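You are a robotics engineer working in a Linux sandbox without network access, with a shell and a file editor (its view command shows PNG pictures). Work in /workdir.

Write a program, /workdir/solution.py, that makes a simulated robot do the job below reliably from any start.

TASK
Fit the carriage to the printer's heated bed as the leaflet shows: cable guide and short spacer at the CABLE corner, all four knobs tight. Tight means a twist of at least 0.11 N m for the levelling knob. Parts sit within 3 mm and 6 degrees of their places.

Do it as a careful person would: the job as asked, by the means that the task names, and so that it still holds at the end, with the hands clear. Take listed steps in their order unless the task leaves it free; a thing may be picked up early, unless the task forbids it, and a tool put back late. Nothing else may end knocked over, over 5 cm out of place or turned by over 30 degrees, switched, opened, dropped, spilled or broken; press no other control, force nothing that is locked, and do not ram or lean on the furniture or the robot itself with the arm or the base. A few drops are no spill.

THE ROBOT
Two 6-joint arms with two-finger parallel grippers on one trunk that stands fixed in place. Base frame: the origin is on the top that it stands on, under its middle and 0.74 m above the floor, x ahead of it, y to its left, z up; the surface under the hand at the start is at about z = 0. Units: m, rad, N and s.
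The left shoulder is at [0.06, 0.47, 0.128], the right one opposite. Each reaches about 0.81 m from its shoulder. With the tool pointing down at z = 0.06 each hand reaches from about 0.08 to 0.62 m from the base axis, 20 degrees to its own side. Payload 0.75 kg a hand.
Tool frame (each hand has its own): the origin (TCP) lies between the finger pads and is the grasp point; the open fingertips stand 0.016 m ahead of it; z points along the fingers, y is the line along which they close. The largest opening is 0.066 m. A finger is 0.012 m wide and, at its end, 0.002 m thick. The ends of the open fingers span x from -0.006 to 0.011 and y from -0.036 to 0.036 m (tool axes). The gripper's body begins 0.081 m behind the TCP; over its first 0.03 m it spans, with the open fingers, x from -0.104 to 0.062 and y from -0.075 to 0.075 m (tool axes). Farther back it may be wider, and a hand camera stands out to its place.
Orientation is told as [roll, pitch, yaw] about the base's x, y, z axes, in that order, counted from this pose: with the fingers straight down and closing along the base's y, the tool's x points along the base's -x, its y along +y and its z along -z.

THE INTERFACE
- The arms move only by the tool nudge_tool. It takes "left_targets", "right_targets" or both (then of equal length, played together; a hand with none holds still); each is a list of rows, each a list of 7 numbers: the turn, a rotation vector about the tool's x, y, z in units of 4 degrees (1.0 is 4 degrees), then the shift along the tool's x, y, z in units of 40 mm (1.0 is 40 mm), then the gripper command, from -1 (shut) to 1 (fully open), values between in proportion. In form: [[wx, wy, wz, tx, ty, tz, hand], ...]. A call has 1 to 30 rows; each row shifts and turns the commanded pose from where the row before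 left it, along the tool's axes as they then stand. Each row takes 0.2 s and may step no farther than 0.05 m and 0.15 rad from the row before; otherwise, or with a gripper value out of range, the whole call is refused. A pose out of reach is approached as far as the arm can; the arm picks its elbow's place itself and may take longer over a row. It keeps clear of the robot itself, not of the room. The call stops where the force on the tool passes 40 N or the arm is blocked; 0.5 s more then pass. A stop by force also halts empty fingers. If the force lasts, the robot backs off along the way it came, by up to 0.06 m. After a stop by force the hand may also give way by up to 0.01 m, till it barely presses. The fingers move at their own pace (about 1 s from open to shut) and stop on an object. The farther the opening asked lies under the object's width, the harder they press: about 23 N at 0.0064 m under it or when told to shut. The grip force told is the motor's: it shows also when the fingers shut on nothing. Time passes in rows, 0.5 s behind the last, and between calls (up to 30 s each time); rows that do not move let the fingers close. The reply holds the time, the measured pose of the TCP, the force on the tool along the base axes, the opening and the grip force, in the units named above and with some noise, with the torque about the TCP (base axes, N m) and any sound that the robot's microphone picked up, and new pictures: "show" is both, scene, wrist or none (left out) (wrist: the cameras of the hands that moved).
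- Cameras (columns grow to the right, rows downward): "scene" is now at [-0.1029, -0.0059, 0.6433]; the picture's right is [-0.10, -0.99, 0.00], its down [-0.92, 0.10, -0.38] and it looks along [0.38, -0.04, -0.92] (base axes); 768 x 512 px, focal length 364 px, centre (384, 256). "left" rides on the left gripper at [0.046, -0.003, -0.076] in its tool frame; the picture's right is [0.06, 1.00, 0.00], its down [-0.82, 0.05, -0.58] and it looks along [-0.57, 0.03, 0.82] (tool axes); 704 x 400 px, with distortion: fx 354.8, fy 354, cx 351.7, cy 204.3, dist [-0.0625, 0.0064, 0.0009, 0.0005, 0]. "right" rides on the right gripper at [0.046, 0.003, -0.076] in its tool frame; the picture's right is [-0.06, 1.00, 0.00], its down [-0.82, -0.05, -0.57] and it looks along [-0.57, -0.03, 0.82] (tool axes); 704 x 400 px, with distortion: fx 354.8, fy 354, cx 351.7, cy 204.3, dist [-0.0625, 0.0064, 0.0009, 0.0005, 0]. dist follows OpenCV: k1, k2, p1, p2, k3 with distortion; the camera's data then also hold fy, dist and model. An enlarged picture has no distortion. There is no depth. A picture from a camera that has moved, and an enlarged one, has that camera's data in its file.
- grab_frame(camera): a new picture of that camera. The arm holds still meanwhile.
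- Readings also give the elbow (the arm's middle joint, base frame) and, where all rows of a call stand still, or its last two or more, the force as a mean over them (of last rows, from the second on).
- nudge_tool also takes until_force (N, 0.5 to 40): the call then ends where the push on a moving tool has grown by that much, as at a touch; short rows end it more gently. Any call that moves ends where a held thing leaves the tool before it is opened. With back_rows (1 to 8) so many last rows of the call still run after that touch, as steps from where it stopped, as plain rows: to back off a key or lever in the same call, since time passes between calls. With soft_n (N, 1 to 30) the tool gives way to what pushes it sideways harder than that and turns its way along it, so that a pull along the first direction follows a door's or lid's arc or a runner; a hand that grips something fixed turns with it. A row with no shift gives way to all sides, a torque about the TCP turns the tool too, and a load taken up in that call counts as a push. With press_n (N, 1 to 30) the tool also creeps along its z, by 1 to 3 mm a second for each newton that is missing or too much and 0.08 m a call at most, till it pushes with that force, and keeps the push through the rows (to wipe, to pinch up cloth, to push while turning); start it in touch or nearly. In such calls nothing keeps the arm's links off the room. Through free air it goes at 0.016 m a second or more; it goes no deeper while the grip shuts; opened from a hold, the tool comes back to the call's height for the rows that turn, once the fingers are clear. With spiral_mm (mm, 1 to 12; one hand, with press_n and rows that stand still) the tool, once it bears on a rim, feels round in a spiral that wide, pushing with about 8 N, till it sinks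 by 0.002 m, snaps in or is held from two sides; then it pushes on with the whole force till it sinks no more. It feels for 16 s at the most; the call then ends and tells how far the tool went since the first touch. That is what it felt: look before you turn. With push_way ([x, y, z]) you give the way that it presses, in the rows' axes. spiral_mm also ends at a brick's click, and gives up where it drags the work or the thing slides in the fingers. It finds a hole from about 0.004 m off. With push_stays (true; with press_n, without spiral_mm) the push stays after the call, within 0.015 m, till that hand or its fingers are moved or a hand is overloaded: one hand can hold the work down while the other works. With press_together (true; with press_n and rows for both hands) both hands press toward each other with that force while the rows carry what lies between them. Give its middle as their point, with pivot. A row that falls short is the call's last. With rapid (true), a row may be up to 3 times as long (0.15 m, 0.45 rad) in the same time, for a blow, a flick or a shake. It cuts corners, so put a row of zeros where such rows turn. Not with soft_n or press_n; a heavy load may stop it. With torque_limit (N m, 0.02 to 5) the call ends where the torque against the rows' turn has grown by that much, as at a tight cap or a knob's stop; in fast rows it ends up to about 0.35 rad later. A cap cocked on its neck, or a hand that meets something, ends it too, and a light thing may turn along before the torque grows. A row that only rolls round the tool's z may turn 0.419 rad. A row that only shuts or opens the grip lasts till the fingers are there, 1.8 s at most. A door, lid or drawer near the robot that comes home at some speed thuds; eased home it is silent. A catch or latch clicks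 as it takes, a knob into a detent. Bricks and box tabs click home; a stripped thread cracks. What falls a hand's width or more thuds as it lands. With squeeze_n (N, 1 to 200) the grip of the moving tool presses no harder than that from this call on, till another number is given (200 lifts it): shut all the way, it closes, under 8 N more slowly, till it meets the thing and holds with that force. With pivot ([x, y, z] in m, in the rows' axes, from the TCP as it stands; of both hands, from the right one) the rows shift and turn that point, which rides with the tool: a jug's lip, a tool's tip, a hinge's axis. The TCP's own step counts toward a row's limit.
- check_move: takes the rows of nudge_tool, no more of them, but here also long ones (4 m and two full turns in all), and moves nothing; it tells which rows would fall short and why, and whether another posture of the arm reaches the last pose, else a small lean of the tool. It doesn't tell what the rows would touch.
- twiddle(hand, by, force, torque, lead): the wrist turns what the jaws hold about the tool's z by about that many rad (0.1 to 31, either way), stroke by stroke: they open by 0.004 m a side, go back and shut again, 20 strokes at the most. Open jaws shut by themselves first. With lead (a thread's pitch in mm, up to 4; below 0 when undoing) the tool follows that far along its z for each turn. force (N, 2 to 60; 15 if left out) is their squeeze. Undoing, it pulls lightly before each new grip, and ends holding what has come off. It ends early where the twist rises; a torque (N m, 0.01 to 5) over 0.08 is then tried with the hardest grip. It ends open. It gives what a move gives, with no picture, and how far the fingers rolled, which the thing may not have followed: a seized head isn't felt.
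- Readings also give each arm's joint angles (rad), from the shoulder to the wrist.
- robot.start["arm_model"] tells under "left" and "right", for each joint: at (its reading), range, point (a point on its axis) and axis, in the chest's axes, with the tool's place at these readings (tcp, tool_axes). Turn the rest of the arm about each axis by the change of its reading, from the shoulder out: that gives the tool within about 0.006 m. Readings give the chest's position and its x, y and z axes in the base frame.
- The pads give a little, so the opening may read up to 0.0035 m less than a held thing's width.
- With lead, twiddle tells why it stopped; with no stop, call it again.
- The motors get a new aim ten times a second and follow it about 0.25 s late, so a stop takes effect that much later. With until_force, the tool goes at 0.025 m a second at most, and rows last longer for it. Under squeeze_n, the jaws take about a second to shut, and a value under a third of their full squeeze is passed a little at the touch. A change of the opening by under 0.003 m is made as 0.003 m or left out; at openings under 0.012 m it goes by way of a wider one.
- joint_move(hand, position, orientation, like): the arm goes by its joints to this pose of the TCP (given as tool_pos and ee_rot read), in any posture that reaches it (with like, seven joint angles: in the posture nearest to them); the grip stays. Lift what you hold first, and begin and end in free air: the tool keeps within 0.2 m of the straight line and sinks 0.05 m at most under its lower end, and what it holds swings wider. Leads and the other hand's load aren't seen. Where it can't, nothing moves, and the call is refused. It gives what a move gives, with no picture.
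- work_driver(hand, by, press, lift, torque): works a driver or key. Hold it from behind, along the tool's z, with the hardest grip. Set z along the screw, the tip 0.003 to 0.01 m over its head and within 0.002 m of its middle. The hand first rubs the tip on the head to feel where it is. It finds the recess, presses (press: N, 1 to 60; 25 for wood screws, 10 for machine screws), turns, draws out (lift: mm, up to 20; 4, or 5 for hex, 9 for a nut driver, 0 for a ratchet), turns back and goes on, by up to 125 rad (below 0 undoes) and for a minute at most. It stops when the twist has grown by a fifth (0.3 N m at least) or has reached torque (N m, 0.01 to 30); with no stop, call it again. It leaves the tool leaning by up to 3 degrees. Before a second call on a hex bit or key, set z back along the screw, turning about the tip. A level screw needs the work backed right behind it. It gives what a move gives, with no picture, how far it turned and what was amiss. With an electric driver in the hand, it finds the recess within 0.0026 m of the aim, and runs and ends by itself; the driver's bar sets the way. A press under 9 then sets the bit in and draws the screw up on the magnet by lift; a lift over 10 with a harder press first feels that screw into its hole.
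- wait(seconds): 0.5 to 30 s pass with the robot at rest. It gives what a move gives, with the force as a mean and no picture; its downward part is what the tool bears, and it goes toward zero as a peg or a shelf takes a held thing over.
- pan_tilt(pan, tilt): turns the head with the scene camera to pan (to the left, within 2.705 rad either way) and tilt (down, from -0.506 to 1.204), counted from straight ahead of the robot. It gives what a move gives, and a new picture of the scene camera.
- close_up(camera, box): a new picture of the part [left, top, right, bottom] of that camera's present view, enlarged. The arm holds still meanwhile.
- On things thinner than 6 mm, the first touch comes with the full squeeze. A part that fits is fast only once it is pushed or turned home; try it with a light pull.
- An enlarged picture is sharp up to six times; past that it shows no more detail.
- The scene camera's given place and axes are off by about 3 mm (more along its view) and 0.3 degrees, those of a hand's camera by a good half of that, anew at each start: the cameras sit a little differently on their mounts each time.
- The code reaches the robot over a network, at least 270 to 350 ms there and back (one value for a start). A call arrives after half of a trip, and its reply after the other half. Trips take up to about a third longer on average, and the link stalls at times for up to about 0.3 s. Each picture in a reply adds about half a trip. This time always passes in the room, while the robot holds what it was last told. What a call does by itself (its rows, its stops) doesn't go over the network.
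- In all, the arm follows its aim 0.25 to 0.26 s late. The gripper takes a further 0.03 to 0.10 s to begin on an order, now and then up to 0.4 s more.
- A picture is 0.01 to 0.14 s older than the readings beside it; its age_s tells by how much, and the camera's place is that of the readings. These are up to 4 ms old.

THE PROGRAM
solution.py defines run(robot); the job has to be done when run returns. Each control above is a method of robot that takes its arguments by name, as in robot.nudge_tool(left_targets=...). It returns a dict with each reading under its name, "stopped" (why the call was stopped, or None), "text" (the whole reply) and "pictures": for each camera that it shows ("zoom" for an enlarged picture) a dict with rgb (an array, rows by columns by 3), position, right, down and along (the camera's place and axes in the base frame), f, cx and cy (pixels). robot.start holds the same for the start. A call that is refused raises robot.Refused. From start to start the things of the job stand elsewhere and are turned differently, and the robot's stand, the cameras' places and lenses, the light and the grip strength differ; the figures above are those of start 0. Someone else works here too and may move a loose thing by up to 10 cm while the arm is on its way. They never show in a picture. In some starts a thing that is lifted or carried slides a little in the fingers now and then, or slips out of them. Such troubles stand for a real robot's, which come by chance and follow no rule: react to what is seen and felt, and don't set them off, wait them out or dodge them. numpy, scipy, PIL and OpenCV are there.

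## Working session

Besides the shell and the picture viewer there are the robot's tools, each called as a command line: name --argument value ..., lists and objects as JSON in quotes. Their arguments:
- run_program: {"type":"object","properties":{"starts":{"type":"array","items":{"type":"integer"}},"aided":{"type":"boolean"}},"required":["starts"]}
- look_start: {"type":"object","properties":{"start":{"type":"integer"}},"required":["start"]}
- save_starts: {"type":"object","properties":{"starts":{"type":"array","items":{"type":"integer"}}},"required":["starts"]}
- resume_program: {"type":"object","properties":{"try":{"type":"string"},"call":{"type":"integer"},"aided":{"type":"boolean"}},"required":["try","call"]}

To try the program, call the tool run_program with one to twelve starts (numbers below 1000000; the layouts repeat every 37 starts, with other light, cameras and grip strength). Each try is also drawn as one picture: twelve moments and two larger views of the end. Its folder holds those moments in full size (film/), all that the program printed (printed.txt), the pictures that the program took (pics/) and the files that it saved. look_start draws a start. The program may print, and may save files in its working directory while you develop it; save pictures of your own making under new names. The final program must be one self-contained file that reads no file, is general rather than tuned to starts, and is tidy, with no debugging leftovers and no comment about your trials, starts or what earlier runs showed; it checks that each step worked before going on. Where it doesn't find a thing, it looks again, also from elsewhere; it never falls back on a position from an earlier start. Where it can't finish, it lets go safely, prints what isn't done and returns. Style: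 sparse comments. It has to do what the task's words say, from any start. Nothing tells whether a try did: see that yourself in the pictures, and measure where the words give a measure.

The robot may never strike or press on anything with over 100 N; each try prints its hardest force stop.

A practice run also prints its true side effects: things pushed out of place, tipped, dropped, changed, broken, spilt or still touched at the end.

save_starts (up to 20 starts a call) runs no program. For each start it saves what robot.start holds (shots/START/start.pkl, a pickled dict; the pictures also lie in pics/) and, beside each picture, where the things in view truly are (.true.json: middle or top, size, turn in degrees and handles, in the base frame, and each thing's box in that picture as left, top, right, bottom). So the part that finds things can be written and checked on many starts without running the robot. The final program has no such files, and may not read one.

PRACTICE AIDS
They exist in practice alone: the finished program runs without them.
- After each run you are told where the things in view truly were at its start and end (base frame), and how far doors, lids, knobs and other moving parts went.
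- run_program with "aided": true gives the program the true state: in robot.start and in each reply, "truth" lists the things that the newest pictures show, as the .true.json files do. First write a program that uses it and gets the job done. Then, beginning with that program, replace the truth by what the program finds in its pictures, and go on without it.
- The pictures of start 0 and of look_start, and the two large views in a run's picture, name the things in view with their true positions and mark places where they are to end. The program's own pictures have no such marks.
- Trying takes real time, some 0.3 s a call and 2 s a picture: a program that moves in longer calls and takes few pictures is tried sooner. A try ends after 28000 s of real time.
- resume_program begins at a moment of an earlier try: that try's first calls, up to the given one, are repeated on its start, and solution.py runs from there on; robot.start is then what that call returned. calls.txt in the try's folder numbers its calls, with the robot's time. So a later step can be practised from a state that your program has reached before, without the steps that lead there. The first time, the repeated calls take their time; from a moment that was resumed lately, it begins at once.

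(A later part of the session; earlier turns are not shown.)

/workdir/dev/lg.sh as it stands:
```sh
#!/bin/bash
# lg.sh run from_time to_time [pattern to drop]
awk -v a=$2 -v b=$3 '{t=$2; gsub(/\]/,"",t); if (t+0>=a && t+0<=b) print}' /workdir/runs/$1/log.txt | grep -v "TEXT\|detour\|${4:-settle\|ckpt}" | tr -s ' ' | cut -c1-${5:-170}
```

run_program --starts '[27,28,29,30,31,32,33,34,35,36,59,60]' --aided false

```text
start 27: the program ran to its end; ended at 1673 s after 820 calls; force stops 0; side effects: none; picture: runs/028_start27/film.png
truly, at the start (base frame, m): heated bed middle [0.259, -0.035, 0.019], turned -91.0 degrees; cable guide middle [0.354, 0.313, 0.016], turned 53.0 degrees; short spacer middle [0.261, 0.298, 0.015], turned -87.0 degrees; long spacer middle [0.278, 0.225, 0.017], turned -131.0 degrees; long spacer middle [0.28, 0.186, 0.017], turned -90.0 degrees; long spacer middle [0.318, 0.124, 0.017], turned -14.0 degrees; bed carriage middle [0.293, -0.33, 0.018], turned -177.0 degrees; levelling knob middle [0.192, 0.288, 0.015], turned 176.0 degrees; levelling knob middle [0.161, 0.209, 0.008], turned -174.0 degrees; levelling knob middle [0.173, 0.123, 0.012], turned -93.0 degrees; levelling knob middle [0.338, 0.188, 0.015], turned -87.0 degrees; leaflet middle [0.544, 0.057, 0.133], turned -85.0 degrees; spacer board middle [0.28, 0.215, 0.006], turned -90.0 degrees; carriage board middle [0.26, -0.275, 0.004], turned -86.0 degrees
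truly, at the end (base frame, m): heated bed middle [0.249, -0.035, 0.019], turned -92.0 degrees; cable guide middle [0.342, 0.038, 0.01], turned -92.0 degrees; bed carriage middle [0.249, -0.034, 0.032], turned 88.0 degrees; levelling knob middle [0.322, -0.112, 0.033], turned 159.0 degrees; levelling knob middle [0.172, -0.108, 0.033], turned 33.0 degrees; levelling knob middle [0.176, 0.042, 0.033], turned -4.0 degrees; levelling knob middle [0.326, 0.038, 0.033], turned 129.0 degrees; carriage board middle [0.26, -0.275, 0.004], turned -86.0 degrees; spacer board middle [0.28, 0.215, 0.006], turned -90.0 degrees; model kit box middle [0.57, -0.48, 0.035], turned -96.0 degrees
[1673] undone []

start 28: the program ran to its end; ended at 1739 s after 852 calls; force stops 0; side effects: none; picture: runs/028_start28/film.png
truly, at the start (base frame, m): heated bed middle [0.251, -0.026, 0.019], turned -94.0 degrees; cable guide middle [0.337, 0.321, 0.016], turned -79.0 degrees; short spacer middle [0.264, 0.268, 0.015], turned -157.0 degrees; long spacer middle [0.281, 0.219, 0.017], turned -87.0 degrees; long spacer middle [0.261, 0.185, 0.017], turned -122.0 degrees; long spacer middle [0.242, 0.144, 0.017], turned 33.0 degrees; bed carriage middle [0.245, -0.354, 0.018], turned -45.0 degrees; levelling knob middle [0.012, 0.18, 0.007], turned -110.0 degrees; levelling knob middle [0.215, 0.215, 0.015], turned -90.0 degrees; levelling knob middle [0.099, 0.125, 0.007], turned -139.0 degrees; levelling knob middle [0.362, 0.185, 0.015], turned -123.0 degrees; leaflet middle [0.527, -0.052, 0.133], turned -95.0 degrees; spacer board middle [0.28, 0.215, 0.006], turned -90.0 degrees; carriage board middle [0.263, -0.316, 0.004], turned -109.0 degrees
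truly, at the end (base frame, m): heated bed middle [0.246, -0.023, 0.019], turned -94.0 degrees; cable guide middle [0.342, 0.045, 0.01], turned -94.0 degrees; long spacer middle [0.316, -0.103, 0.013], turned -8.0 degrees; bed carriage middle [0.245, -0.023, 0.032], turned -94.0 degrees; levelling knob middle [0.176, 0.057, 0.033], turned -133.0 degrees; levelling knob middle [0.166, -0.093, 0.033], turned 177.0 degrees; levelling knob middle [0.315, -0.103, 0.033], turned -157.0 degrees; levelling knob middle [0.326, 0.046, 0.033], turned 84.0 degrees; carriage board middle [0.263, -0.316, 0.004], turned -109.0 degrees; spacer board middle [0.28, 0.215, 0.006], turned -90.0 degrees; model kit box middle [0.57, -0.48, 0.035], turned -96.0 degrees
[1216] Looking again: the knob is not in the fingers.
[1739] undone []

start 29: the program ran to its end; ended at 1777 s after 870 calls; force stops 0; side effects: none; picture: runs/028_start29/film.png
truly, at the start (base frame, m): heated bed middle [0.29, -0.031, 0.019], turned -93.0 degrees; cable guide middle [0.376, 0.259, 0.015], turned 99.0 degrees; short spacer middle [0.266, 0.311, 0.015], turned 104.0 degrees; long spacer middle [0.28, 0.238, 0.017], turned -90.0 degrees; long spacer middle [0.295, 0.199, 0.017], turned 135.0 degrees; long spacer middle [0.259, 0.171, 0.017], turned 179.0 degrees; bed carriage middle [0.259, -0.346, 0.018], turned -86.0 degrees; levelling knob middle [0.172, 0.284, 0.012], turned 130.0 degrees; levelling knob middle [0.215, 0.215, 0.015], turned -90.0 degrees; levelling knob middle [0.11, 0.145, 0.007], turned 73.0 degrees; levelling knob middle [0.321, 0.146, 0.015], turned 23.0 degrees; leaflet middle [0.56, 0.057, 0.133], turned -92.0 degrees; spacer board middle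 [0.28, 0.215, 0.006], turned -90.0 degrees; carriage board middle [0.288, -0.297, 0.004], turned -76.0 degrees
truly, at the end (base frame, m): heated bed middle [0.282, -0.028, 0.019], turned -95.0 degrees; cable guide middle [0.379, 0.039, 0.01], turned -95.0 degrees; bed carriage middle [0.282, -0.027, 0.032], turned -95.0 degrees; levelling knob middle [0.351, -0.109, 0.033], turned -77.0 degrees; levelling knob middle [0.201, -0.097, 0.033], turned 171.0 degrees; levelling knob middle [0.214, 0.053, 0.033], turned 62.0 degrees; levelling knob middle [0.363, 0.041, 0.033], turned -119.0 degrees; carriage board middle [0.288, -0.297, 0.004], turned -76.0 degrees; spacer board middle [0.28, 0.215, 0.006], turned -90.0 degrees; model kit box middle [0.57, -0.48, 0.035], turned -96.0 degrees
[367] Looking again: the long spacer does not keep still.
[1777] undone []

start 30: the program ran to its end; ended at 1649 s after 827 calls; force stops 0; side effects: none; picture: runs/028_start30/film.png
truly, at the start (base frame, m): heated bed middle [0.212, 0.013, 0.019], turned -84.0 degrees; cable guide middle [0.328, 0.346, 0.018], turned -40.0 degrees; short spacer middle [0.218, 0.357, 0.015], turned 15.0 degrees; long spacer middle [0.288, 0.278, 0.017], turned -148.0 degrees; long spacer middle [0.265, 0.216, 0.017], turned -2.0 degrees; long spacer middle [0.262, 0.182, 0.017], turned -2.0 degrees; bed carriage middle [0.201, -0.259, 0.018], turned 68.0 degrees; levelling knob middle [0.06, 0.274, 0.007], turned -127.0 degrees; levelling knob middle [0.177, 0.262, 0.015], turned -93.0 degrees; levelling knob middle [0.16, 0.17, 0.015], turned 86.0 degrees; levelling knob middle [0.315, 0.19, 0.015], turned -179.0 degrees; model kit box middle [0.52, -0.43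, 0.035], turned -96.0 degrees; spacer board middle [0.242, 0.259, 0.006], turned -93.0 degrees; carriage board middle [0.222, -0.231, 0.004], turned -90.0 degrees; leaflet middle [0.502, 0.004, 0.133], turned -85.0 degrees
truly, at the end (base frame, m): heated bed middle [0.205, 0.014, 0.019], turned -84.0 degrees; long spacer middle [0.286, -0.054, 0.013], turned 74.0 degrees; bed carriage middle [0.204, 0.015, 0.032], turned -84.0 degrees; levelling knob middle [0.286, -0.054, 0.033], turned 14.0 degrees; levelling knob middle [0.123, 0.081, 0.033], turned -100.0 degrees; levelling knob middle [0.272, 0.096, 0.033], turned -16.0 degrees; levelling knob middle [0.137, -0.068, 0.033], turned 100.0 degrees; spacer board middle [0.242, 0.259, 0.006], turned -93.0 degrees; model kit box middle [0.52, -0.43, 0.035], turned -96.0 degrees; carriage board middle [0.222, -0.231, 0.004], turned -90.0 degrees
[488] Looking again: the carriage has slid to the fingertips.
[1302] Looking again: the knob is not where it was seen.
[1409] Looking again: the knob is not in the fingers.
[1649] undone []

start 31: the program ran to its end; ended at 1281 s after 496 calls; force stops 0; side effects: none; picture: runs/028_start31/film.png
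truly, at the start (base frame, m): heated bed middle [0.286, -0.04, 0.019], turned 4.0 degrees; cable guide middle [0.318, 0.287, 0.018], turned 80.0 degrees; short spacer middle [0.271, 0.296, 0.015], turned -87.0 degrees; long spacer middle [0.289, 0.238, 0.017], turned 39.0 degrees; long spacer middle [0.285, 0.204, 0.017], turned -119.0 degrees; long spacer middle [0.281, 0.14, 0.017], turned -87.0 degrees; bed carriage middle [0.268, -0.324, 0.018], turned 63.0 degrees; levelling knob middle [0.015, 0.213, 0.007], turned -23.0 degrees; levelling knob middle [0.204, 0.256, 0.015], turned 98.0 degrees; levelling knob middle [0.193, 0.153, 0.015], turned 117.0 degrees; levelling knob middle [0.339, 0.155, 0.015], turned -130.0 degrees; leaflet middle [0.529, -0.049, 0.133], turned -95.0 degrees; carriage board middle [0.279, -0.274, 0.004], turned -84.0 degrees; spacer board middle [0.276, 0.221, 0.006], turned -87.0 degrees
truly, at the end (base frame, m): heated bed middle [0.286, -0.04, 0.019], turned 4.0 degrees; cable guide middle [0.205, 0.046, 0.01], turned 4.0 degrees; short spacer middle [0.271, 0.296, 0.015], turned -87.0 degrees; long spacer middle [0.289, 0.238, 0.017], turned 39.0 degrees; long spacer middle [0.285, 0.204, 0.017], turned -119.0 degrees; long spacer middle [0.281, 0.14, 0.017], turned -87.0 degrees; bed carriage middle [0.268, -0.324, 0.018], turned 63.0 degrees; levelling knob middle [0.015, 0.213, 0.007], turned -23.0 degrees; levelling knob middle [0.204, 0.256, 0.015], turned 98.0 degrees; levelling knob middle [0.193, 0.153, 0.015], turned 117.0 degrees; levelling knob middle [0.339, 0.155, 0.015], turned -130.0 degrees; carriage board middle [0.279, -0.274, 0.004], turned -84.0 degrees; spacer board middle [0.276, 0.221, 0.006], turned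 -87.0 degrees; model kit box middle [0.57, -0.48, 0.035], turned -96.0 degrees
[131] Looking again: the short spacer is not where it was seen.
[148] Looking again: the short spacer is not where it was seen.
[248] Looking again: the right arm has no clear way.
[368] Looking again: the short spacer is not where it was seen.
[473] Looking again: the right arm has no clear way.
[586] Looking again: the short spacer is not where it was seen.
[706] Looking again: the short spacer is not where it was seen.
[813] Looking again: the right arm has no clear way.
[934] Looking again: the short spacer is not where it was seen.
[1060] Looking again: the short spacer is not where it was seen.
[1168] Looking again: the right arm has no clear way.
[1272] Looking again: the right arm has no clear way.
[1280] undone ['fit a short spacer', 'fit a long spacer', 'fit a long spacer', 'fit a long spacer', 'fit a carriage', 'fit a knob', 'fit a knob', 'fit a knob', 'fit a knob']

start 32: the program ran to its end; ended at 1658 s after 818 calls; force stops 1, the hardest at 40 N; side effects: none; picture: runs/028_start32/film.png
truly, at the start (base frame, m): heated bed middle [0.207, -0.088, 0.019], turned -89.0 degrees; cable guide middle [0.293, 0.235, 0.018], turned -90.0 degrees; short spacer middle [0.238, 0.27, 0.015], turned -4.0 degrees; long spacer middle [0.251, 0.171, 0.017], turned 143.0 degrees; long spacer middle [0.195, 0.13, 0.017], turned 11.0 degrees; long spacer middle [0.2, 0.036, 0.008], turned -176.0 degrees; bed carriage middle [0.235, -0.325, 0.018], turned -168.0 degrees; levelling knob middle [0.165, 0.24, 0.015], turned -90.0 degrees; levelling knob middle [0.084, 0.172, 0.007], turned -175.0 degrees; levelling knob middle [0.07, 0.103, 0.007], turned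 111.0 degrees; levelling knob middle [0.292, 0.12, 0.015], turned -90.0 degrees; leaflet middle [0.48, -0.163, 0.133], turned -89.0 degrees; spacer board middle [0.23, 0.165, 0.006], turned -90.0 degrees; carriage board middle [0.257, -0.324, 0.004], turned -88.0 degrees
truly, at the end (base frame, m): heated bed middle [0.201, -0.093, 0.019], turned -90.0 degrees; cable guide middle [0.291, -0.017, 0.01], turned -89.0 degrees; short spacer middle [0.276, -0.017, 0.015], turned 41.0 degrees; long spacer middle [0.277, -0.167, 0.013], turned 67.0 degrees; bed carriage middle [0.2, -0.093, 0.032], turned 90.0 degrees; levelling knob middle [0.127, -0.168, 0.033], turned 171.0 degrees; levelling knob middle [0.125, -0.018, 0.033], turned -169.0 degrees; levelling knob middle [0.277, -0.167, 0.033], turned 176.0 degrees; levelling knob middle [0.275, -0.017, 0.033], turned 138.0 degrees; carriage board middle [0.257, -0.324, 0.004], turned -88.0 degrees; model kit box middle [0.52, -0.53, 0.035], turned -96.0 degrees; spacer board middle [0.23, 0.164, 0.006], turned -90.0 degrees; leaflet middle [0.48, -0.163, 0.133], turned -89.0 degrees
[61] Looking again: the cable guide is not where it was seen.
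[1658] undone []

start 33: the program ran to its end; ended at 1552 s after 786 calls; force stops 0; side effects: none; picture: runs/028_start33/film.png
truly, at the start (base frame, m): heated bed middle [0.201, 0.02, 0.019], turned -92.0 degrees; cable guide middle [0.335, 0.33, 0.018], turned -123.0 degrees; short spacer middle [0.224, 0.362, 0.015], turned -27.0 degrees; long spacer middle [0.264, 0.264, 0.017], turned -26.0 degrees; long spacer middle [0.249, 0.229, 0.017], turned -95.0 degrees; long spacer middle [0.23, 0.152, 0.017], turned -155.0 degrees; bed carriage middle [0.21, -0.277, 0.018], turned -19.0 degrees; levelling knob middle [-0.012, 0.186, 0.007], turned 86.0 degrees; levelling knob middle [0.186, 0.263, 0.015], turned -95.0 degrees; levelling knob middle [0.068, 0.212, 0.007], turned 106.0 degrees; levelling knob middle [0.318, 0.216, 0.015], turned -155.0 degrees; model kit box middle [0.52, -0.43, 0.035], turned -96.0 degrees; spacer board middle [0.251, 0.258, 0.006], turned -95.0 degrees; carriage board middle [0.246, -0.255, 0.004], turned -94.0 degrees; leaflet middle [0.5, 0.025, 0.133], turned -87.0 degrees
truly, at the end (base frame, m): heated bed middle [0.19, 0.018, 0.019], turned -94.0 degrees; cable guide middle [0.285, 0.087, 0.01], turned -94.0 degrees; long spacer middle [0.259, -0.061, 0.013], turned -128.0 degrees; bed carriage middle [0.189, 0.018, 0.032], turned -94.0 degrees; levelling knob middle [0.26, -0.061, 0.033], turned 120.0 degrees; levelling knob middle [0.12, 0.098, 0.033], turned -123.0 degrees; levelling knob middle [0.11, -0.052, 0.033], turned 142.0 degrees; levelling knob middle [0.269, 0.088, 0.033], turned 65.0 degrees; spacer board middle [0.251, 0.258, 0.006], turned -95.0 degrees; carriage board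 middle [0.246, -0.255, 0.004], turned -94.0 degrees; model kit box middle [0.52, -0.43, 0.035], turned -96.0 degrees
[1552] undone []

start 34: the program ran to its end; ended at 1566 s after 768 calls; force stops 0; side effects: none; picture: runs/028_start34/film.png
truly, at the start (base frame, m): heated bed middle [0.216, 0.018, 0.019], turned -90.0 degrees; cable guide middle [0.294, 0.335, 0.018], turned -90.0 degrees; short spacer middle [0.236, 0.311, 0.015], turned -98.0 degrees; long spacer middle [0.235, 0.277, 0.017], turned -118.0 degrees; long spacer middle [0.211, 0.213, 0.017], turned 173.0 degrees; long spacer middle [0.241, 0.146, 0.009], turned 167.0 degrees; bed carriage middle [0.203, -0.272, 0.018], turned 119.0 degrees; levelling knob middle [0.035, 0.245, 0.007], turned -72.0 degrees; levelling knob middle [0.165, 0.265, 0.015], turned -90.0 degrees; levelling knob middle [0.034, 0.179, 0.007], turned 81.0 degrees; levelling knob middle [0.312, 0.245, 0.015], turned -139.0 degrees; model kit box middle [0.52, -0.43, 0.035], turned -96.0 degrees; spacer board middle [0.23, 0.265, 0.006], turned -90.0 degrees; carriage board middle [0.2, -0.253, 0.004], turned -103.0 degrees; leaflet middle [0.455, 0.025, 0.133], turned -91.0 degrees
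truly, at the end (base frame, m): heated bed middle [0.209, 0.015, 0.019], turned -91.0 degrees; long spacer middle [0.283, -0.061, 0.013], turned -63.0 degrees; bed carriage middle [0.209, 0.016, 0.032], turned 89.0 degrees; levelling knob middle [0.283, -0.061, 0.033], turned -43.0 degrees; levelling knob middle [0.286, 0.089, 0.033], turned 133.0 degrees; levelling knob middle [0.136, 0.092, 0.033], turned 77.0 degrees; levelling knob middle [0.133, -0.058, 0.033], turned -153.0 degrees; spacer board middle [0.227, 0.264, 0.006], turned -91.0 degrees; carriage board middle [0.2, -0.253, 0.004], turned -103.0 degrees; model kit box middle [0.52, -0.43, 0.035], turned -96.0 degrees
[208] Looking again: the long spacer is not where it was seen.
[1566] undone []

start 35: the program ran to its end; ended at 1733 s after 830 calls; force stops 0; side effects: none; picture: runs/028_start35/film.png
truly, at the start (base frame, m): heated bed middle [0.215, 0.001, 0.019], turned 91.0 degrees; cable guide middle [0.321, 0.35, 0.016], turned -176.0 degrees; short spacer middle [0.259, 0.323, 0.015], turned 2.0 degrees; long spacer middle [0.263, 0.255, 0.017], turned -21.0 degrees; long spacer middle [0.24, 0.213, 0.017], turned -123.0 degrees; long spacer middle [0.275, 0.172, 0.017], turned -125.0 degrees; bed carriage middle [0.206, -0.278, 0.018], turned -12.0 degrees; levelling knob middle [0.165, 0.34, 0.015], turned -90.0 degrees; levelling knob middle [0.147, 0.284, 0.015], turned -90.0 degrees; levelling knob middle [0.091, 0.208, 0.007], turned 76.0 degrees; levelling knob middle [0.309, 0.234, 0.015], turned -5.0 degrees; model kit box middle [0.52, -0.43, 0.035], turned -96.0 degrees; spacer board middle [0.23, 0.265, 0.006], turned -90.0 degrees; carriage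 board middle [0.243, -0.246, 0.004], turned -105.0 degrees; leaflet middle [0.502, 0.023, 0.133], turned -94.0 degrees
truly, at the end (base frame, m): heated bed middle [0.211, -0.002, 0.019], turned 91.0 degrees; cable guide middle [0.121, -0.078, 0.01], turned 91.0 degrees; short spacer middle [0.136, -0.078, 0.015], turned 50.0 degrees; long spacer middle [0.287, -0.075, 0.013], turned -158.0 degrees; long spacer middle [0.285, 0.074, 0.013], turned 154.0 degrees; bed carriage middle [0.211, -0.002, 0.032], turned -89.0 degrees; levelling knob middle [0.135, 0.073, 0.033], turned -117.0 degrees; levelling knob middle [0.287, -0.076, 0.033], turned -97.0 degrees; levelling knob middle [0.137, -0.077, 0.033], turned -26.0 degrees; levelling knob middle [0.285, 0.074, 0.033], turned -133.0 degrees; spacer board middle [0.229, 0.264, 0.006], turned -90.0 degrees; carriage board middle [0.243, -0.246, 0.004], turned -105.0 degrees; model kit box middle [0.52, -0.43, 0.035], turned -96.0 degrees
[1172] Looking again: the knob is not in the fingers.
[1733] undone []

start 36: the program ran to its end; ended at 1844 s after 893 calls; force stops 0; side effects: none; picture: runs/028_start36/film.png
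truly, at the start (base frame, m): heated bed middle [0.262, -0.041, 0.019], turned -95.0 degrees; cable guide middle [0.352, 0.283, 0.018], turned -94.0 degrees; short spacer middle [0.389, 0.333, 0.007], turned -90.0 degrees; long spacer middle [0.285, 0.24, 0.017], turned -94.0 degrees; long spacer middle [0.282, 0.188, 0.017], turned -94.0 degrees; long spacer middle [0.287, 0.129, 0.017], turned -105.0 degrees; bed carriage middle [0.259, -0.343, 0.018], turned -55.0 degrees; levelling knob middle [0.237, 0.293, 0.015], turned -102.0 degrees; levelling knob middle [0.19, 0.237, 0.015], turned 9.0 degrees; levelling knob middle [0.182, 0.149, 0.015], turned 35.0 degrees; levelling knob middle [0.357, 0.196, 0.015], turned -176.0 degrees; spacer board middle [0.284, 0.217, 0.006], turned -94.0 degrees; leaflet middle [0.548, -0.089, 0.133], turned -93.0 degrees; carriage board middle [0.253, -0.295, 0.004], turned -112.0 degrees
truly, at the end (base frame, m): heated bed middle [0.257, -0.04, 0.019], turned -96.0 degrees; cable guide middle [0.355, 0.025, 0.01], turned -97.0 degrees; bed carriage middle [0.257, -0.039, 0.032], turned 84.0 degrees; levelling knob middle [0.323, -0.123, 0.033], turned 120.0 degrees; levelling knob middle [0.191, 0.043, 0.033], turned -28.0 degrees; levelling knob middle [0.34, 0.026, 0.033], turned -104.0 degrees; levelling knob middle [0.174, -0.106, 0.033], turned 53.0 degrees; carriage board middle [0.253, -0.295, 0.004], turned -112.0 degrees; spacer board middle [0.286, 0.219, 0.006], turned -94.0 degrees; model kit box middle [0.57, -0.48, 0.035], turned -96.0 degrees
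[612] Looking again: the right arm is blocked on its way.
[626] Looking again: the carriage is not in the fingers.
[1515] Looking again: the left arm is blocked on its way.
[1531] Looking again: the knob is not in the fingers.
[1844] undone []

start 59: the program ran to its end; ended at 1609 s after 813 calls; force stops 0; side effects: none; picture: runs/028_start59/film.png
truly, at the start (base frame, m): heated bed middle [0.213, 0.029, 0.019], turned -93.0 degrees; cable guide middle [0.281, 0.297, 0.016], turned -1.0 degrees; short spacer middle [0.23, 0.34, 0.015], turned -90.0 degrees; long spacer middle [0.23, 0.288, 0.017], turned -90.0 degrees; long spacer middle [0.24, 0.231, 0.017], turned 32.0 degrees; long spacer middle [0.205, 0.169, 0.017], turned -111.0 degrees; bed carriage middle [0.169, -0.289, 0.018], turned -134.0 degrees; levelling knob middle [-0.021, 0.233, 0.007], turned -40.0 degrees; levelling knob middle [0.064, 0.276, 0.007], turned 61.0 degrees; levelling knob middle [0.134, 0.19, 0.015], turned -23.0 degrees; levelling knob middle [0.292, 0.22, 0.015], turned -90.0 degrees; leaflet middle [0.477, -0.028, 0.133], turned -95.0 degrees; spacer board middle [0.23, 0.265, 0.006], turned -90.0 degrees; carriage board middle [0.218, -0.242, 0.004], turned -92.0 degrees
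truly, at the end (base frame, m): heated bed middle [0.205, 0.032, 0.019], turned -94.0 degrees; long spacer middle [0.275, -0.048, 0.013], turned 171.0 degrees; bed carriage middle [0.205, 0.033, 0.032], turned 86.0 degrees; levelling knob middle [0.275, -0.047, 0.033], turned -5.0 degrees; levelling knob middle [0.135, 0.112, 0.033], turned 56.0 degrees; levelling knob middle [0.285, 0.102, 0.033], turned -130.0 degrees; levelling knob middle [0.126, -0.038, 0.033], turned -69.0 degrees; spacer board middle [0.23, 0.265, 0.006], turned -90.0 degrees; model kit box middle [0.52, -0.43, 0.035], turned -96.0 degrees; carriage board middle [0.218, -0.242, 0.004], turned -92.0 degrees
[203] Looking again: the long spacer is not where it was seen.
[1609] undone []

start 60: the program ran to its end; ended at 1689 s after 830 calls; force stops 0; side effects: none; picture: runs/028_start60/film.png
truly, at the start (base frame, m): heated bed middle [0.267, -0.034, 0.019], turned -94.0 degrees; cable guide middle [0.344, 0.285, 0.018], turned -90.0 degrees; short spacer middle [0.317, 0.319, 0.015], turned 24.0 degrees; long spacer middle [0.326, 0.247, 0.017], turned 64.0 degrees; long spacer middle [0.25, 0.179, 0.017], turned -170.0 degrees; long spacer middle [0.324, 0.148, 0.017], turned 157.0 degrees; bed carriage middle [0.31, -0.345, 0.018], turned 84.0 degrees; levelling knob middle [0.173, 0.299, 0.012], turned 100.0 degrees; levelling knob middle [0.17, 0.209, 0.009], turned -57.0 degrees; levelling knob middle [0.206, 0.128, 0.015], turned -17.0 degrees; levelling knob middle [0.376, 0.146, 0.015], turned 7.0 degrees; leaflet middle [0.562, -0.027, 0.133], turned -93.0 degrees; spacer board middle [0.28, 0.215, 0.006], turned -90.0 degrees; carriage board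 middle [0.293, -0.311, 0.004], turned -105.0 degrees
truly, at the end (base frame, m): heated bed middle [0.259, -0.037, 0.019], turned -96.0 degrees; cable guide middle [0.357, 0.029, 0.01], turned -96.0 degrees; bed carriage middle [0.258, -0.037, 0.032], turned 84.0 degrees; levelling knob middle [0.192, 0.045, 0.033], turned 60.0 degrees; levelling knob middle [0.326, -0.119, 0.033], turned 40.0 degrees; levelling knob middle [0.341, 0.03, 0.033], turned -123.0 degrees; levelling knob middle [0.177, -0.104, 0.033], turned -113.0 degrees; carriage board middle [0.293, -0.311, 0.004], turned -105.0 degrees; spacer board middle [0.28, 0.215, 0.006], turned -90.0 degrees; model kit box middle [0.57, -0.48, 0.035], turned -96.0 degrees
[1689] undone []
```

```bash
cd /workdir && sh dev/lg.sh 028_start31 0 380 'settle\|slide\|snug\|cal \|sight\|mount\|line up' 150 | grep -v "knob at\|long spacer at" | head -90; ls runs/028_start31/ov | tr '\n' ' ' | cut -c1-900
```

```text
[6 11] bed [ 0.28 -0.04 0. 0. 0. 0.07] [0.82 0.97 0.99 0.81 0. ]
[7 11] carriage at [ 0.27 -0.32 0.02] 0.93
[9 11] cable guide at [0.31 0.29 0.01] 0.90
[9 11] short spacer at [0.27 0.3 0.02] 0.91
[17 36] ckpt 0 False call 17
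[26 60] ckpt 0 False call 26
[28 67] spot cable guide 0.92 [334.3 283.5 13.57] tilt 0.8 moved [ 0.42 -6.93 5.1 ]
[28 67] cable guide by left cost 2.68 lean 0.00 direct True
[32 73] spot cable guide 0.86 [334.24 283.35 12.93] tilt 0.5 moved [-0.1 -0.1 -0.79]
[32 73] pick miss [-0.1 0.94 19.53]
[37 81] gripped 0.0175 held [ 2.46 0. 15.19] tilt 0.7
[58 117] entry cable guide short 0.2 at [-0.48 -0.47 0.24 15.2 -0.73 6.41]
[63 124] placed cable guide 0.84 off [-0.58 0.73 0.67] [0.12 0.13 0.17]
[64 127] ckpt 1 False call 64
[66 131] TROUBLE the short spacer is not where it was seen
[71 139] bed [ 0.28 -0.04 0. 0. 0. 0.07] [0.82 0.96 0.99 0. 0. ]
[72 139] carriage at [ 0.27 -0.32 0.02] 0.93
[74 139] short spacer at [0.27 0.3 0.02] 0.90
[76 148] TROUBLE the short spacer is not where it was seen
[81 156] bed [ 0.28 -0.04 0. 0. 0. 0.07] [0.82 0.96 0.99 0. 0. ]
[82 156] carriage at [ 0.27 -0.32 0.02] 0.93
[84 156] short spacer at [0.27 0.3 0.02] 0.90
[86 162] short spacer at [0.19 0.05 0.01] 0.58
[87 162] short spacer at [0.19 0.05 0.01] 0.57
[88 162] short spacer at [0.19 0.05 0.01] 0.52
[89 162] short spacer at [0.19 0.05 0.01] 0.53
[91 162] short spacer at [0.22 0.05 0.01] 0.60
[93 162] short spacer at [0.19 0.05 0.01] 0.48
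[99 191] short spacer at [0.23 0.02 0.02] 0.60
[104 208] short spacer at [0.24 0.05 0.02] 0.69
[104 208] short spacer at [0.24 0.05 0.02] 0.70
[104 208] short spacer at [-0.1 -0.06 0.02] 0.75
[104 208] short spacer at [-0.11 -0.06 0.02] 0.66
[109 225] short spacer at [0.33 0.17 0.02] 0.71
[113 237] short spacer at [ 0.58 -0.4 0.02] 0.61
[116 248] TROUBLE the right arm has no clear way
[121 261] bed [ 0.28 -0.04 0. 0. 0. 0.07] [0.8 0.96 0.99 0. 0. ]
[122 261] carriage at [ 0.27 -0.32 0.02] 0.93
[124 261] short spacer at [0.27 0.3 0.02] 0.91
[126 267] short spacer at [0.19 0.05 0.01] 0.49
[128 267] short spacer at [0.19 0.05 0.01] 0.51
[129 267] short spacer at [0.19 0.05 0.01] 0.54
[131 267] short spacer at [0.22 0.05 0.01] 0.61
[133 267] short spacer at [0.19 0.05 0.01] 0.49
[139 296] short spacer at [0.23 0.02 0.02] 0.57
[139 296] short spacer at [0.24 0.05 0.02] 0.70
[144 313] short spacer at [0.24 0.05 0.02] 0.68
[144 313] short spacer at [-0.1 -0.06 0.02] 0.75
[144 313] short spacer at [-0.12 -0.06 0.02] 0.62
[149 330] short spacer at [0.33 0.17 0.02] 0.69
[153 342] short spacer at [ 0.58 -0.4 0.02] 0.61
[156 353] short spacer at [-0.09 0.02 0.02] 0.58
[159 368] TROUBLE the short spacer is not where it was seen
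[164 379] bed [ 0.28 -0.04 0. 0. 0. 0.07] [0.84 0.96 0.99 0. 0. ]
[165 379] carriage at [ 0.27 -0.32 0.02] 0.93
[167 379] short spacer at [0.27 0.3 0.02] 0.90
0012_cal.jpg 0014_cal.jpg 0016_cal.jpg 0021_cal.jpg 0023_cal.jpg 0025_cal.jpg 0028_spot.jpg 0032_spot.jpg 0039_held.jpg 0042_held.jpg 0043_bed.jpg 0048_held.jpg 0049_bed.jpg 0062_bed.jpg 0063_placed.jpg 0066_lost0.44.jpg 0076_lost0.45.jpg 0159_lost0.41.jpg 0241_lost0.37.jpg 0285_lost0.43.jpg 0369_lost0.51.jpg 0414_lost0.47.jpg 
```

View /workdir/runs/028_start31/film.png

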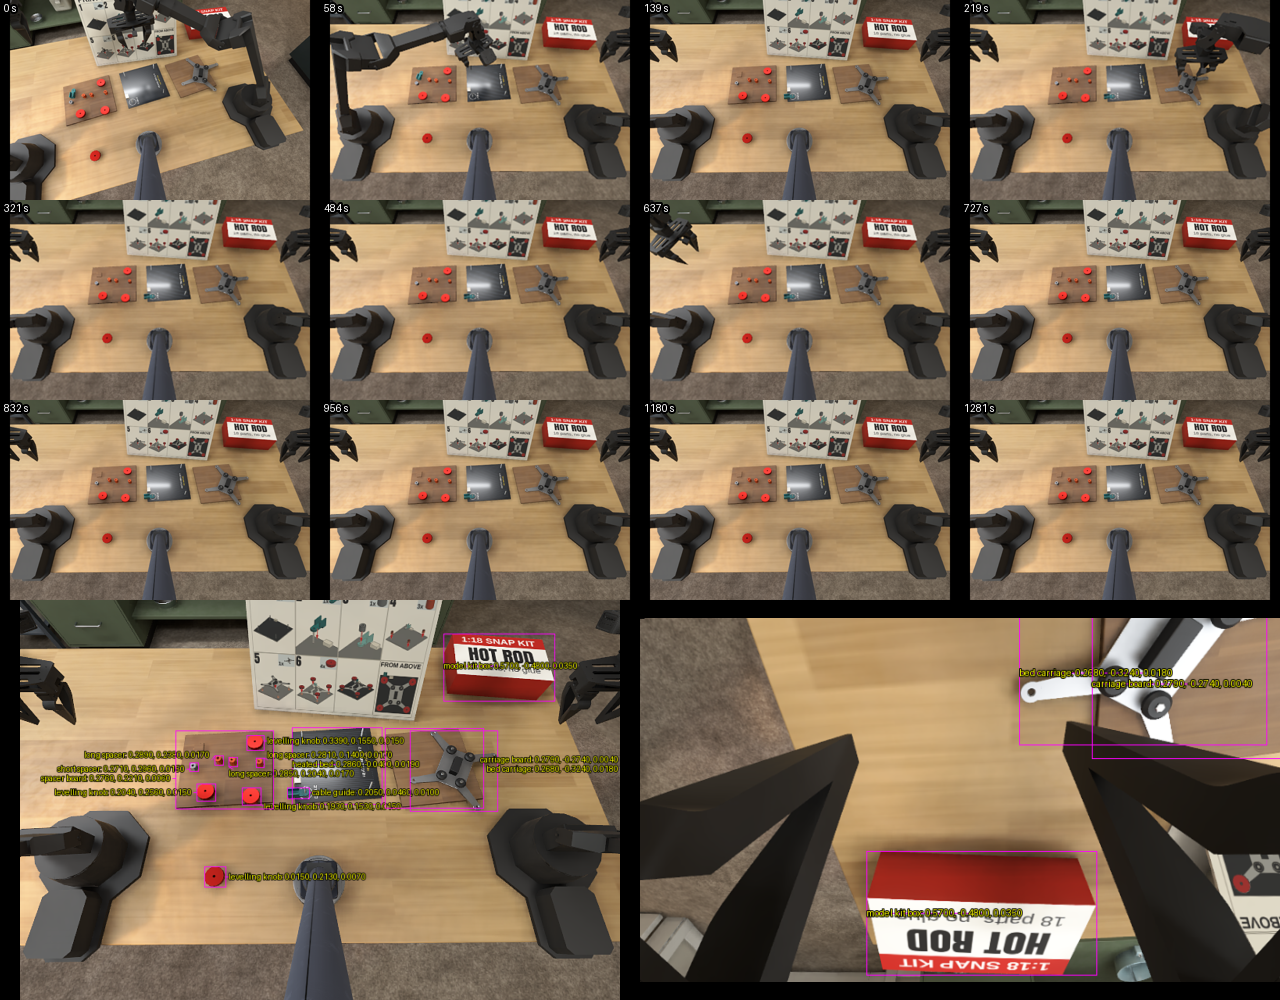

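```bash
cd /workdir && ls runs/028_start31/ov | head -80 && cat src/f_find.py
```

```text
0012_cal.jpg
0014_cal.jpg
0016_cal.jpg
0021_cal.jpg
0023_cal.jpg
0025_cal.jpg
0028_spot.jpg
0032_spot.jpg
0039_held.jpg
0042_held.jpg
0043_bed.jpg
0048_held.jpg
0049_bed.jpg
0062_bed.jpg
0063_placed.jpg
0066_lost0.44.jpg
0076_lost0.45.jpg
0159_lost0.41.jpg
0241_lost0.37.jpg
0285_lost0.43.jpg
0369_lost0.51.jpg
0414_lost0.47.jpg

# ---------------------------------------------------------------- finding things

CELL = 0.0025
MAP_CORNER, MAP_CELLS = np.array([-0.15, -0.65]), (360, 520)


def table_map(view, measure, z):
    """A layer of the picture as seen from straight above."""
    x, y = np.meshgrid(*[MAP_CORNER[k] + CELL * np.arange(MAP_CELLS[k]) for k in (0, 1)], indexing="ij")
    uv = view.pixel(at(inv(view.pose), np.dstack([x, y, 0 * x + z])))
    return sample(view.layer(measure), uv) * sample(view.free, uv)


def footprint(outlines, yaw, half):
    mask = np.zeros((2 * half + 1,) * 2, np.uint8)
    for corners in outlines:
        cells = (corners @ turn(EZ * yaw).T)[:, 1::-1] / CELL + half
        cv2.fillConvexPoly(mask, cv2.convexHull(np.round(cells * 8).astype(np.int32)), 1, shift=3)
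    return mask


def seek(image, inner, outer, yaws, half, within=None):
    """The pose on the table at which the map is highest in the inner outlines and lowest in the outer ones."""
    best = -1, None
    for yaw in yaws:
        inside = footprint(inner, yaw, half)
        around = footprint(outer, yaw, half) if outer else cv2.dilate(inside, np.ones((9, 9), np.uint8))
        around = around > inside
        kernel = (inside / inside.sum() - around / around.sum()).astype(np.float32)
        _, score, _, cell = cv2.minMaxLoc(cv2.filter2D(image, -1, kernel, borderType=cv2.BORDER_REPLICATE), within)
        if score > best[0]:
            best = score, pose([*(MAP_CORNER + CELL * np.array(cell[::-1])), 0], turn(EZ * yaw))
    return best


def paper(r, g, b):
    return ramp(b / np.median(b), 1.0, 1.35) * ramp((r - b) / (r + g + b + 60), 0.09, 0.04)


def seek_leaflet(view):
    """The middle of the foot of the leaflet's stand, x pointing into it."""
    face, table = ([np.vstack(box(x0, x1, -215, 215, 0, 0)) * MM] for x0, x1 in ((0, 20), (-20, 0)))
    wide = [np.vstack(box(0, 20, -240, 240, 0, 0)) * MM]
    score, T = seek(table_map(view, paper, 0), face, table + wide, np.radians(np.arange(-40, 41, 2)), 100)
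    return T if score > 0.3 else None


def seek_carriage(view):
    """The carriage on the table, by its grey outline."""
    _, T = seek(table_map(view, cool, 0.012), CARRIAGE.shape.corners, None, np.radians(np.arange(0, 180, 4)), 60)
    return above(T, 0.008)


def seek_wheels(view, near, reach, turns):
    """The carriage within reach of a pose, on any ground, by the dark wheels and block on its plate."""
    image = table_map(view, light, near[2, 3] + 0.014)
    darkness = (np.median(view.layer(light)[view.free > 0]) - image) * (image > 0)
    middle = np.round((near[:2, 3] - MAP_CORNER) / CELL).astype(int)[::-1].tolist()
    within = cv2.circle(np.zeros(MAP_CELLS, np.uint8), middle, round(reach / CELL), 1, -1)
    wheels = [corners for corners in CARRIAGE.shape.corners if corners[:, 2].max() > 0.005]
    _, T = seek(darkness.astype(np.float32), wheels, CARRIAGE.shape.corners, heading(near) + np.radians(turns), 60, within)
    return above(T, near[2, 3])


def bare(view, place):
    """Whether there is nothing but plain wood round a place on the table."""
    uv = view.pixel(at(inv(view.pose), place + np.vstack([circle(r, 0) for r in range(4, 45, 8)]) * MM))
    return sample(view.layer(cool), uv).max() < 0.4 and np.ptp(sample(view.layer(light), uv)) < 0.25


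def blobs(view, kind):
    """Places in the base frame where a spot has this part's colour and size."""
    r, g, b = cv2.split(view.rgb)
    mask = (view.layer(kind.tint) > 0.45) & (view.free > 0)
    if kind is SHORT:
        mask &= (view.layer(teal) < 0.6) & (b > 0.45 * np.median(b))
    mask = mask.astype(np.uint8)
    cv2.drawContours(mask, cv2.findContours(mask, cv2.RETR_EXTERNAL, cv2.CHAIN_APPROX_SIMPLE)[0], -1, 1, -1)
    _, labels, stats, middles = cv2.connectedComponentsWithStats(mask)
    depth = cv2.distanceTransform(np.pad(mask, 1), cv2.DIST_L2, 5)[1:-1, 1:-1].copy()
    places = []
    for _ in range(60):
        _, radius, _, (u, v) = cv2.minMaxLoc(depth)
        place = view.ground([u, v], 0.016)
        per_metre = view.f[0] / at(inv(view.pose), place)[2]
        if radius < 3:
            break
        spot = cv2.circle(np.zeros_like(mask), (u, v), int(radius), 1, -1) > 0
        cv2.circle(depth, (u, v), int(radius * 1.6), 0, -1)
        size, area = radius / per_metre / MM, stats[labels[v, u], 4] / (per_metre * MM) ** 2
        yellowish = (g - b)[spot].mean() > 0.16 * (r - b)[spot].mean()
        if kind is GUIDE and 5 < size < 20 and 300 < area < 1600:
            places.append(view.ground(middles[labels[v, u]], 0.014))
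            depth[labels == labels[v, u]] = 0
        elif (kind is KNOB and 6 < size < 25 and 350 < area < 6500 and not yellowish
              or kind is LONG and 5.5 < size < 12 and yellowish or kind is SHORT and 5.5 < size < 12 and area < 520):
            if kind is not KNOB or all(norm(place - other) > 0.028 for other in places):
                places.append(place)
    return places


def scan(view, kind, T, reach):
    """The pose within reach of T, on its level, where the edges look most like the part's, and how much so."""
    steps = np.arange(-reach, reach, 0.0007)
    shifts = np.stack(np.meshgrid(steps, steps, [0]), -1).reshape(-1, 3)
    scores = likeness(view, kind, inv(view.pose) @ T, shifts @ view.pose[:3, :3])
    return pose(shifts[scores.argmax()]) @ T, scores.max()


def attitudes(kind):
    """Ways in which a part may lie the right way up."""
    if kind is GUIDE:
        return [turn(EZ * yaw) @ turn(EX * 0.15) for yaw in np.arange(12) * np.pi / 6]
    return [np.eye(3)] + [turn(0.4 * way) for way in (EX, -EX, EY, -EY)] * (kind is KNOB)


def fallen(kind):
    """Ways in which a spacer may lie on its side."""
    return [turn(EZ * yaw) @ turn(EX * np.pi / 2) for yaw in np.arange(6) * np.pi / 6 if kind in SPACERS]


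def identify(view, kind, guesses):
    """The best fit from these guesses in the base frame, and its merit (about 1 for a sure one)."""
    best = None, 0
    for guess in inv(view.pose) @ np.reshape(guesses, (-1, 4, 4)):
        margin = round(10 * MM * view.f[0] / max(guess[2, 3], 0.05))
        around = view.cover(guess, kind.shape, margin) & ~view.cover(guess, kind.shape) & (view.free > 0)
        if not around.any():
            continue
        tinted = kind.tint is not cool or view.layer(cool)[around].mean() < 0.5
        T, agreed = fit_part(view, kind, guess, 0.012 if kind.period else 0.006, (0.015, 0.35), tinted)
        alike = likeness(view, kind, T, np.zeros((1, 3)))[0]
        merit = (agreed + alike) / 2 + 0.08
        if tinted:
            filled = overlap(view, kind, T)
            merit = max(min(merit, filled + 0.35), min((agreed + 2 * filled) / 2.7, alike + 0.3))
        if merit > best[1] and T[2, 3] > 0.04:
            best = view.pose @ T, merit
    return best


def at_height(view, kind, T, z):
    """The pose, slid along the line of sight until the part's middle is at this height."""
    sight = kind.middle(T) - view.pose[:3, 3]
    return pose(sight * (z - kind.middle(T)[2]) / sight[2]) @ T


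def lying_at(kind, place, ways):
    return [pose(place - R @ kind.shape.middle, R) for R in ways]


def sightings(view, kind, bed):
    """Guesses at the pose of each thing in the picture that may be such a part, on the table or on the bed."""
    if kind is CARRIAGE:
        rough = seek_carriage(view)
        found = [[rough, rough @ pose(axes=turn(EZ * np.pi / 2))]]
        return found if bed is None else found + [[seek_wheels(view, above(bed, 0.014), 0.1, np.arange(0, 180, 4))]]
    found = [lying_at(kind, place, attitudes(kind) + fallen(kind)) for place in blobs(view, kind)]
    if kind is SHORT and bed is not None:
        tiles = at(bed, [(x, y, BED_TOP) for x in (-0.065, 0, 0.065) for y in (-0.065, 0, 0.065)])
        found += [[T] for T, score in (scan(view, kind, pose(tile), 0.036) for tile in tiles) if score > 0.55]
    return found


def recognise(view, kind, T):
    """The pose of a part that lies near T in any way, and its merit."""
    middle = kind.middle(T)
    if kind is CARRIAGE:
        rounds = [T], [seek_wheels(view, T, 0.03, np.arange(-24, 25, 3))]
    else:
        places = [middle] + [place for place in blobs(view, kind) if norm(place - middle) < 0.03]
        if kind is SHORT:
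            places.append(kind.middle(scan(view, kind, T, 0.025)[0]))
        rounds = [[guess for place in places for guess in lying_at(kind, place, ways)]
                  for ways in ([T[:3, :3]], attitudes(kind), fallen(kind))]
    best = T, 0
    for guesses in rounds:
        if best[1] < 0.9:
            best = max(best, identify(view, kind, guesses), key=itemgetter(1))
    return best
```

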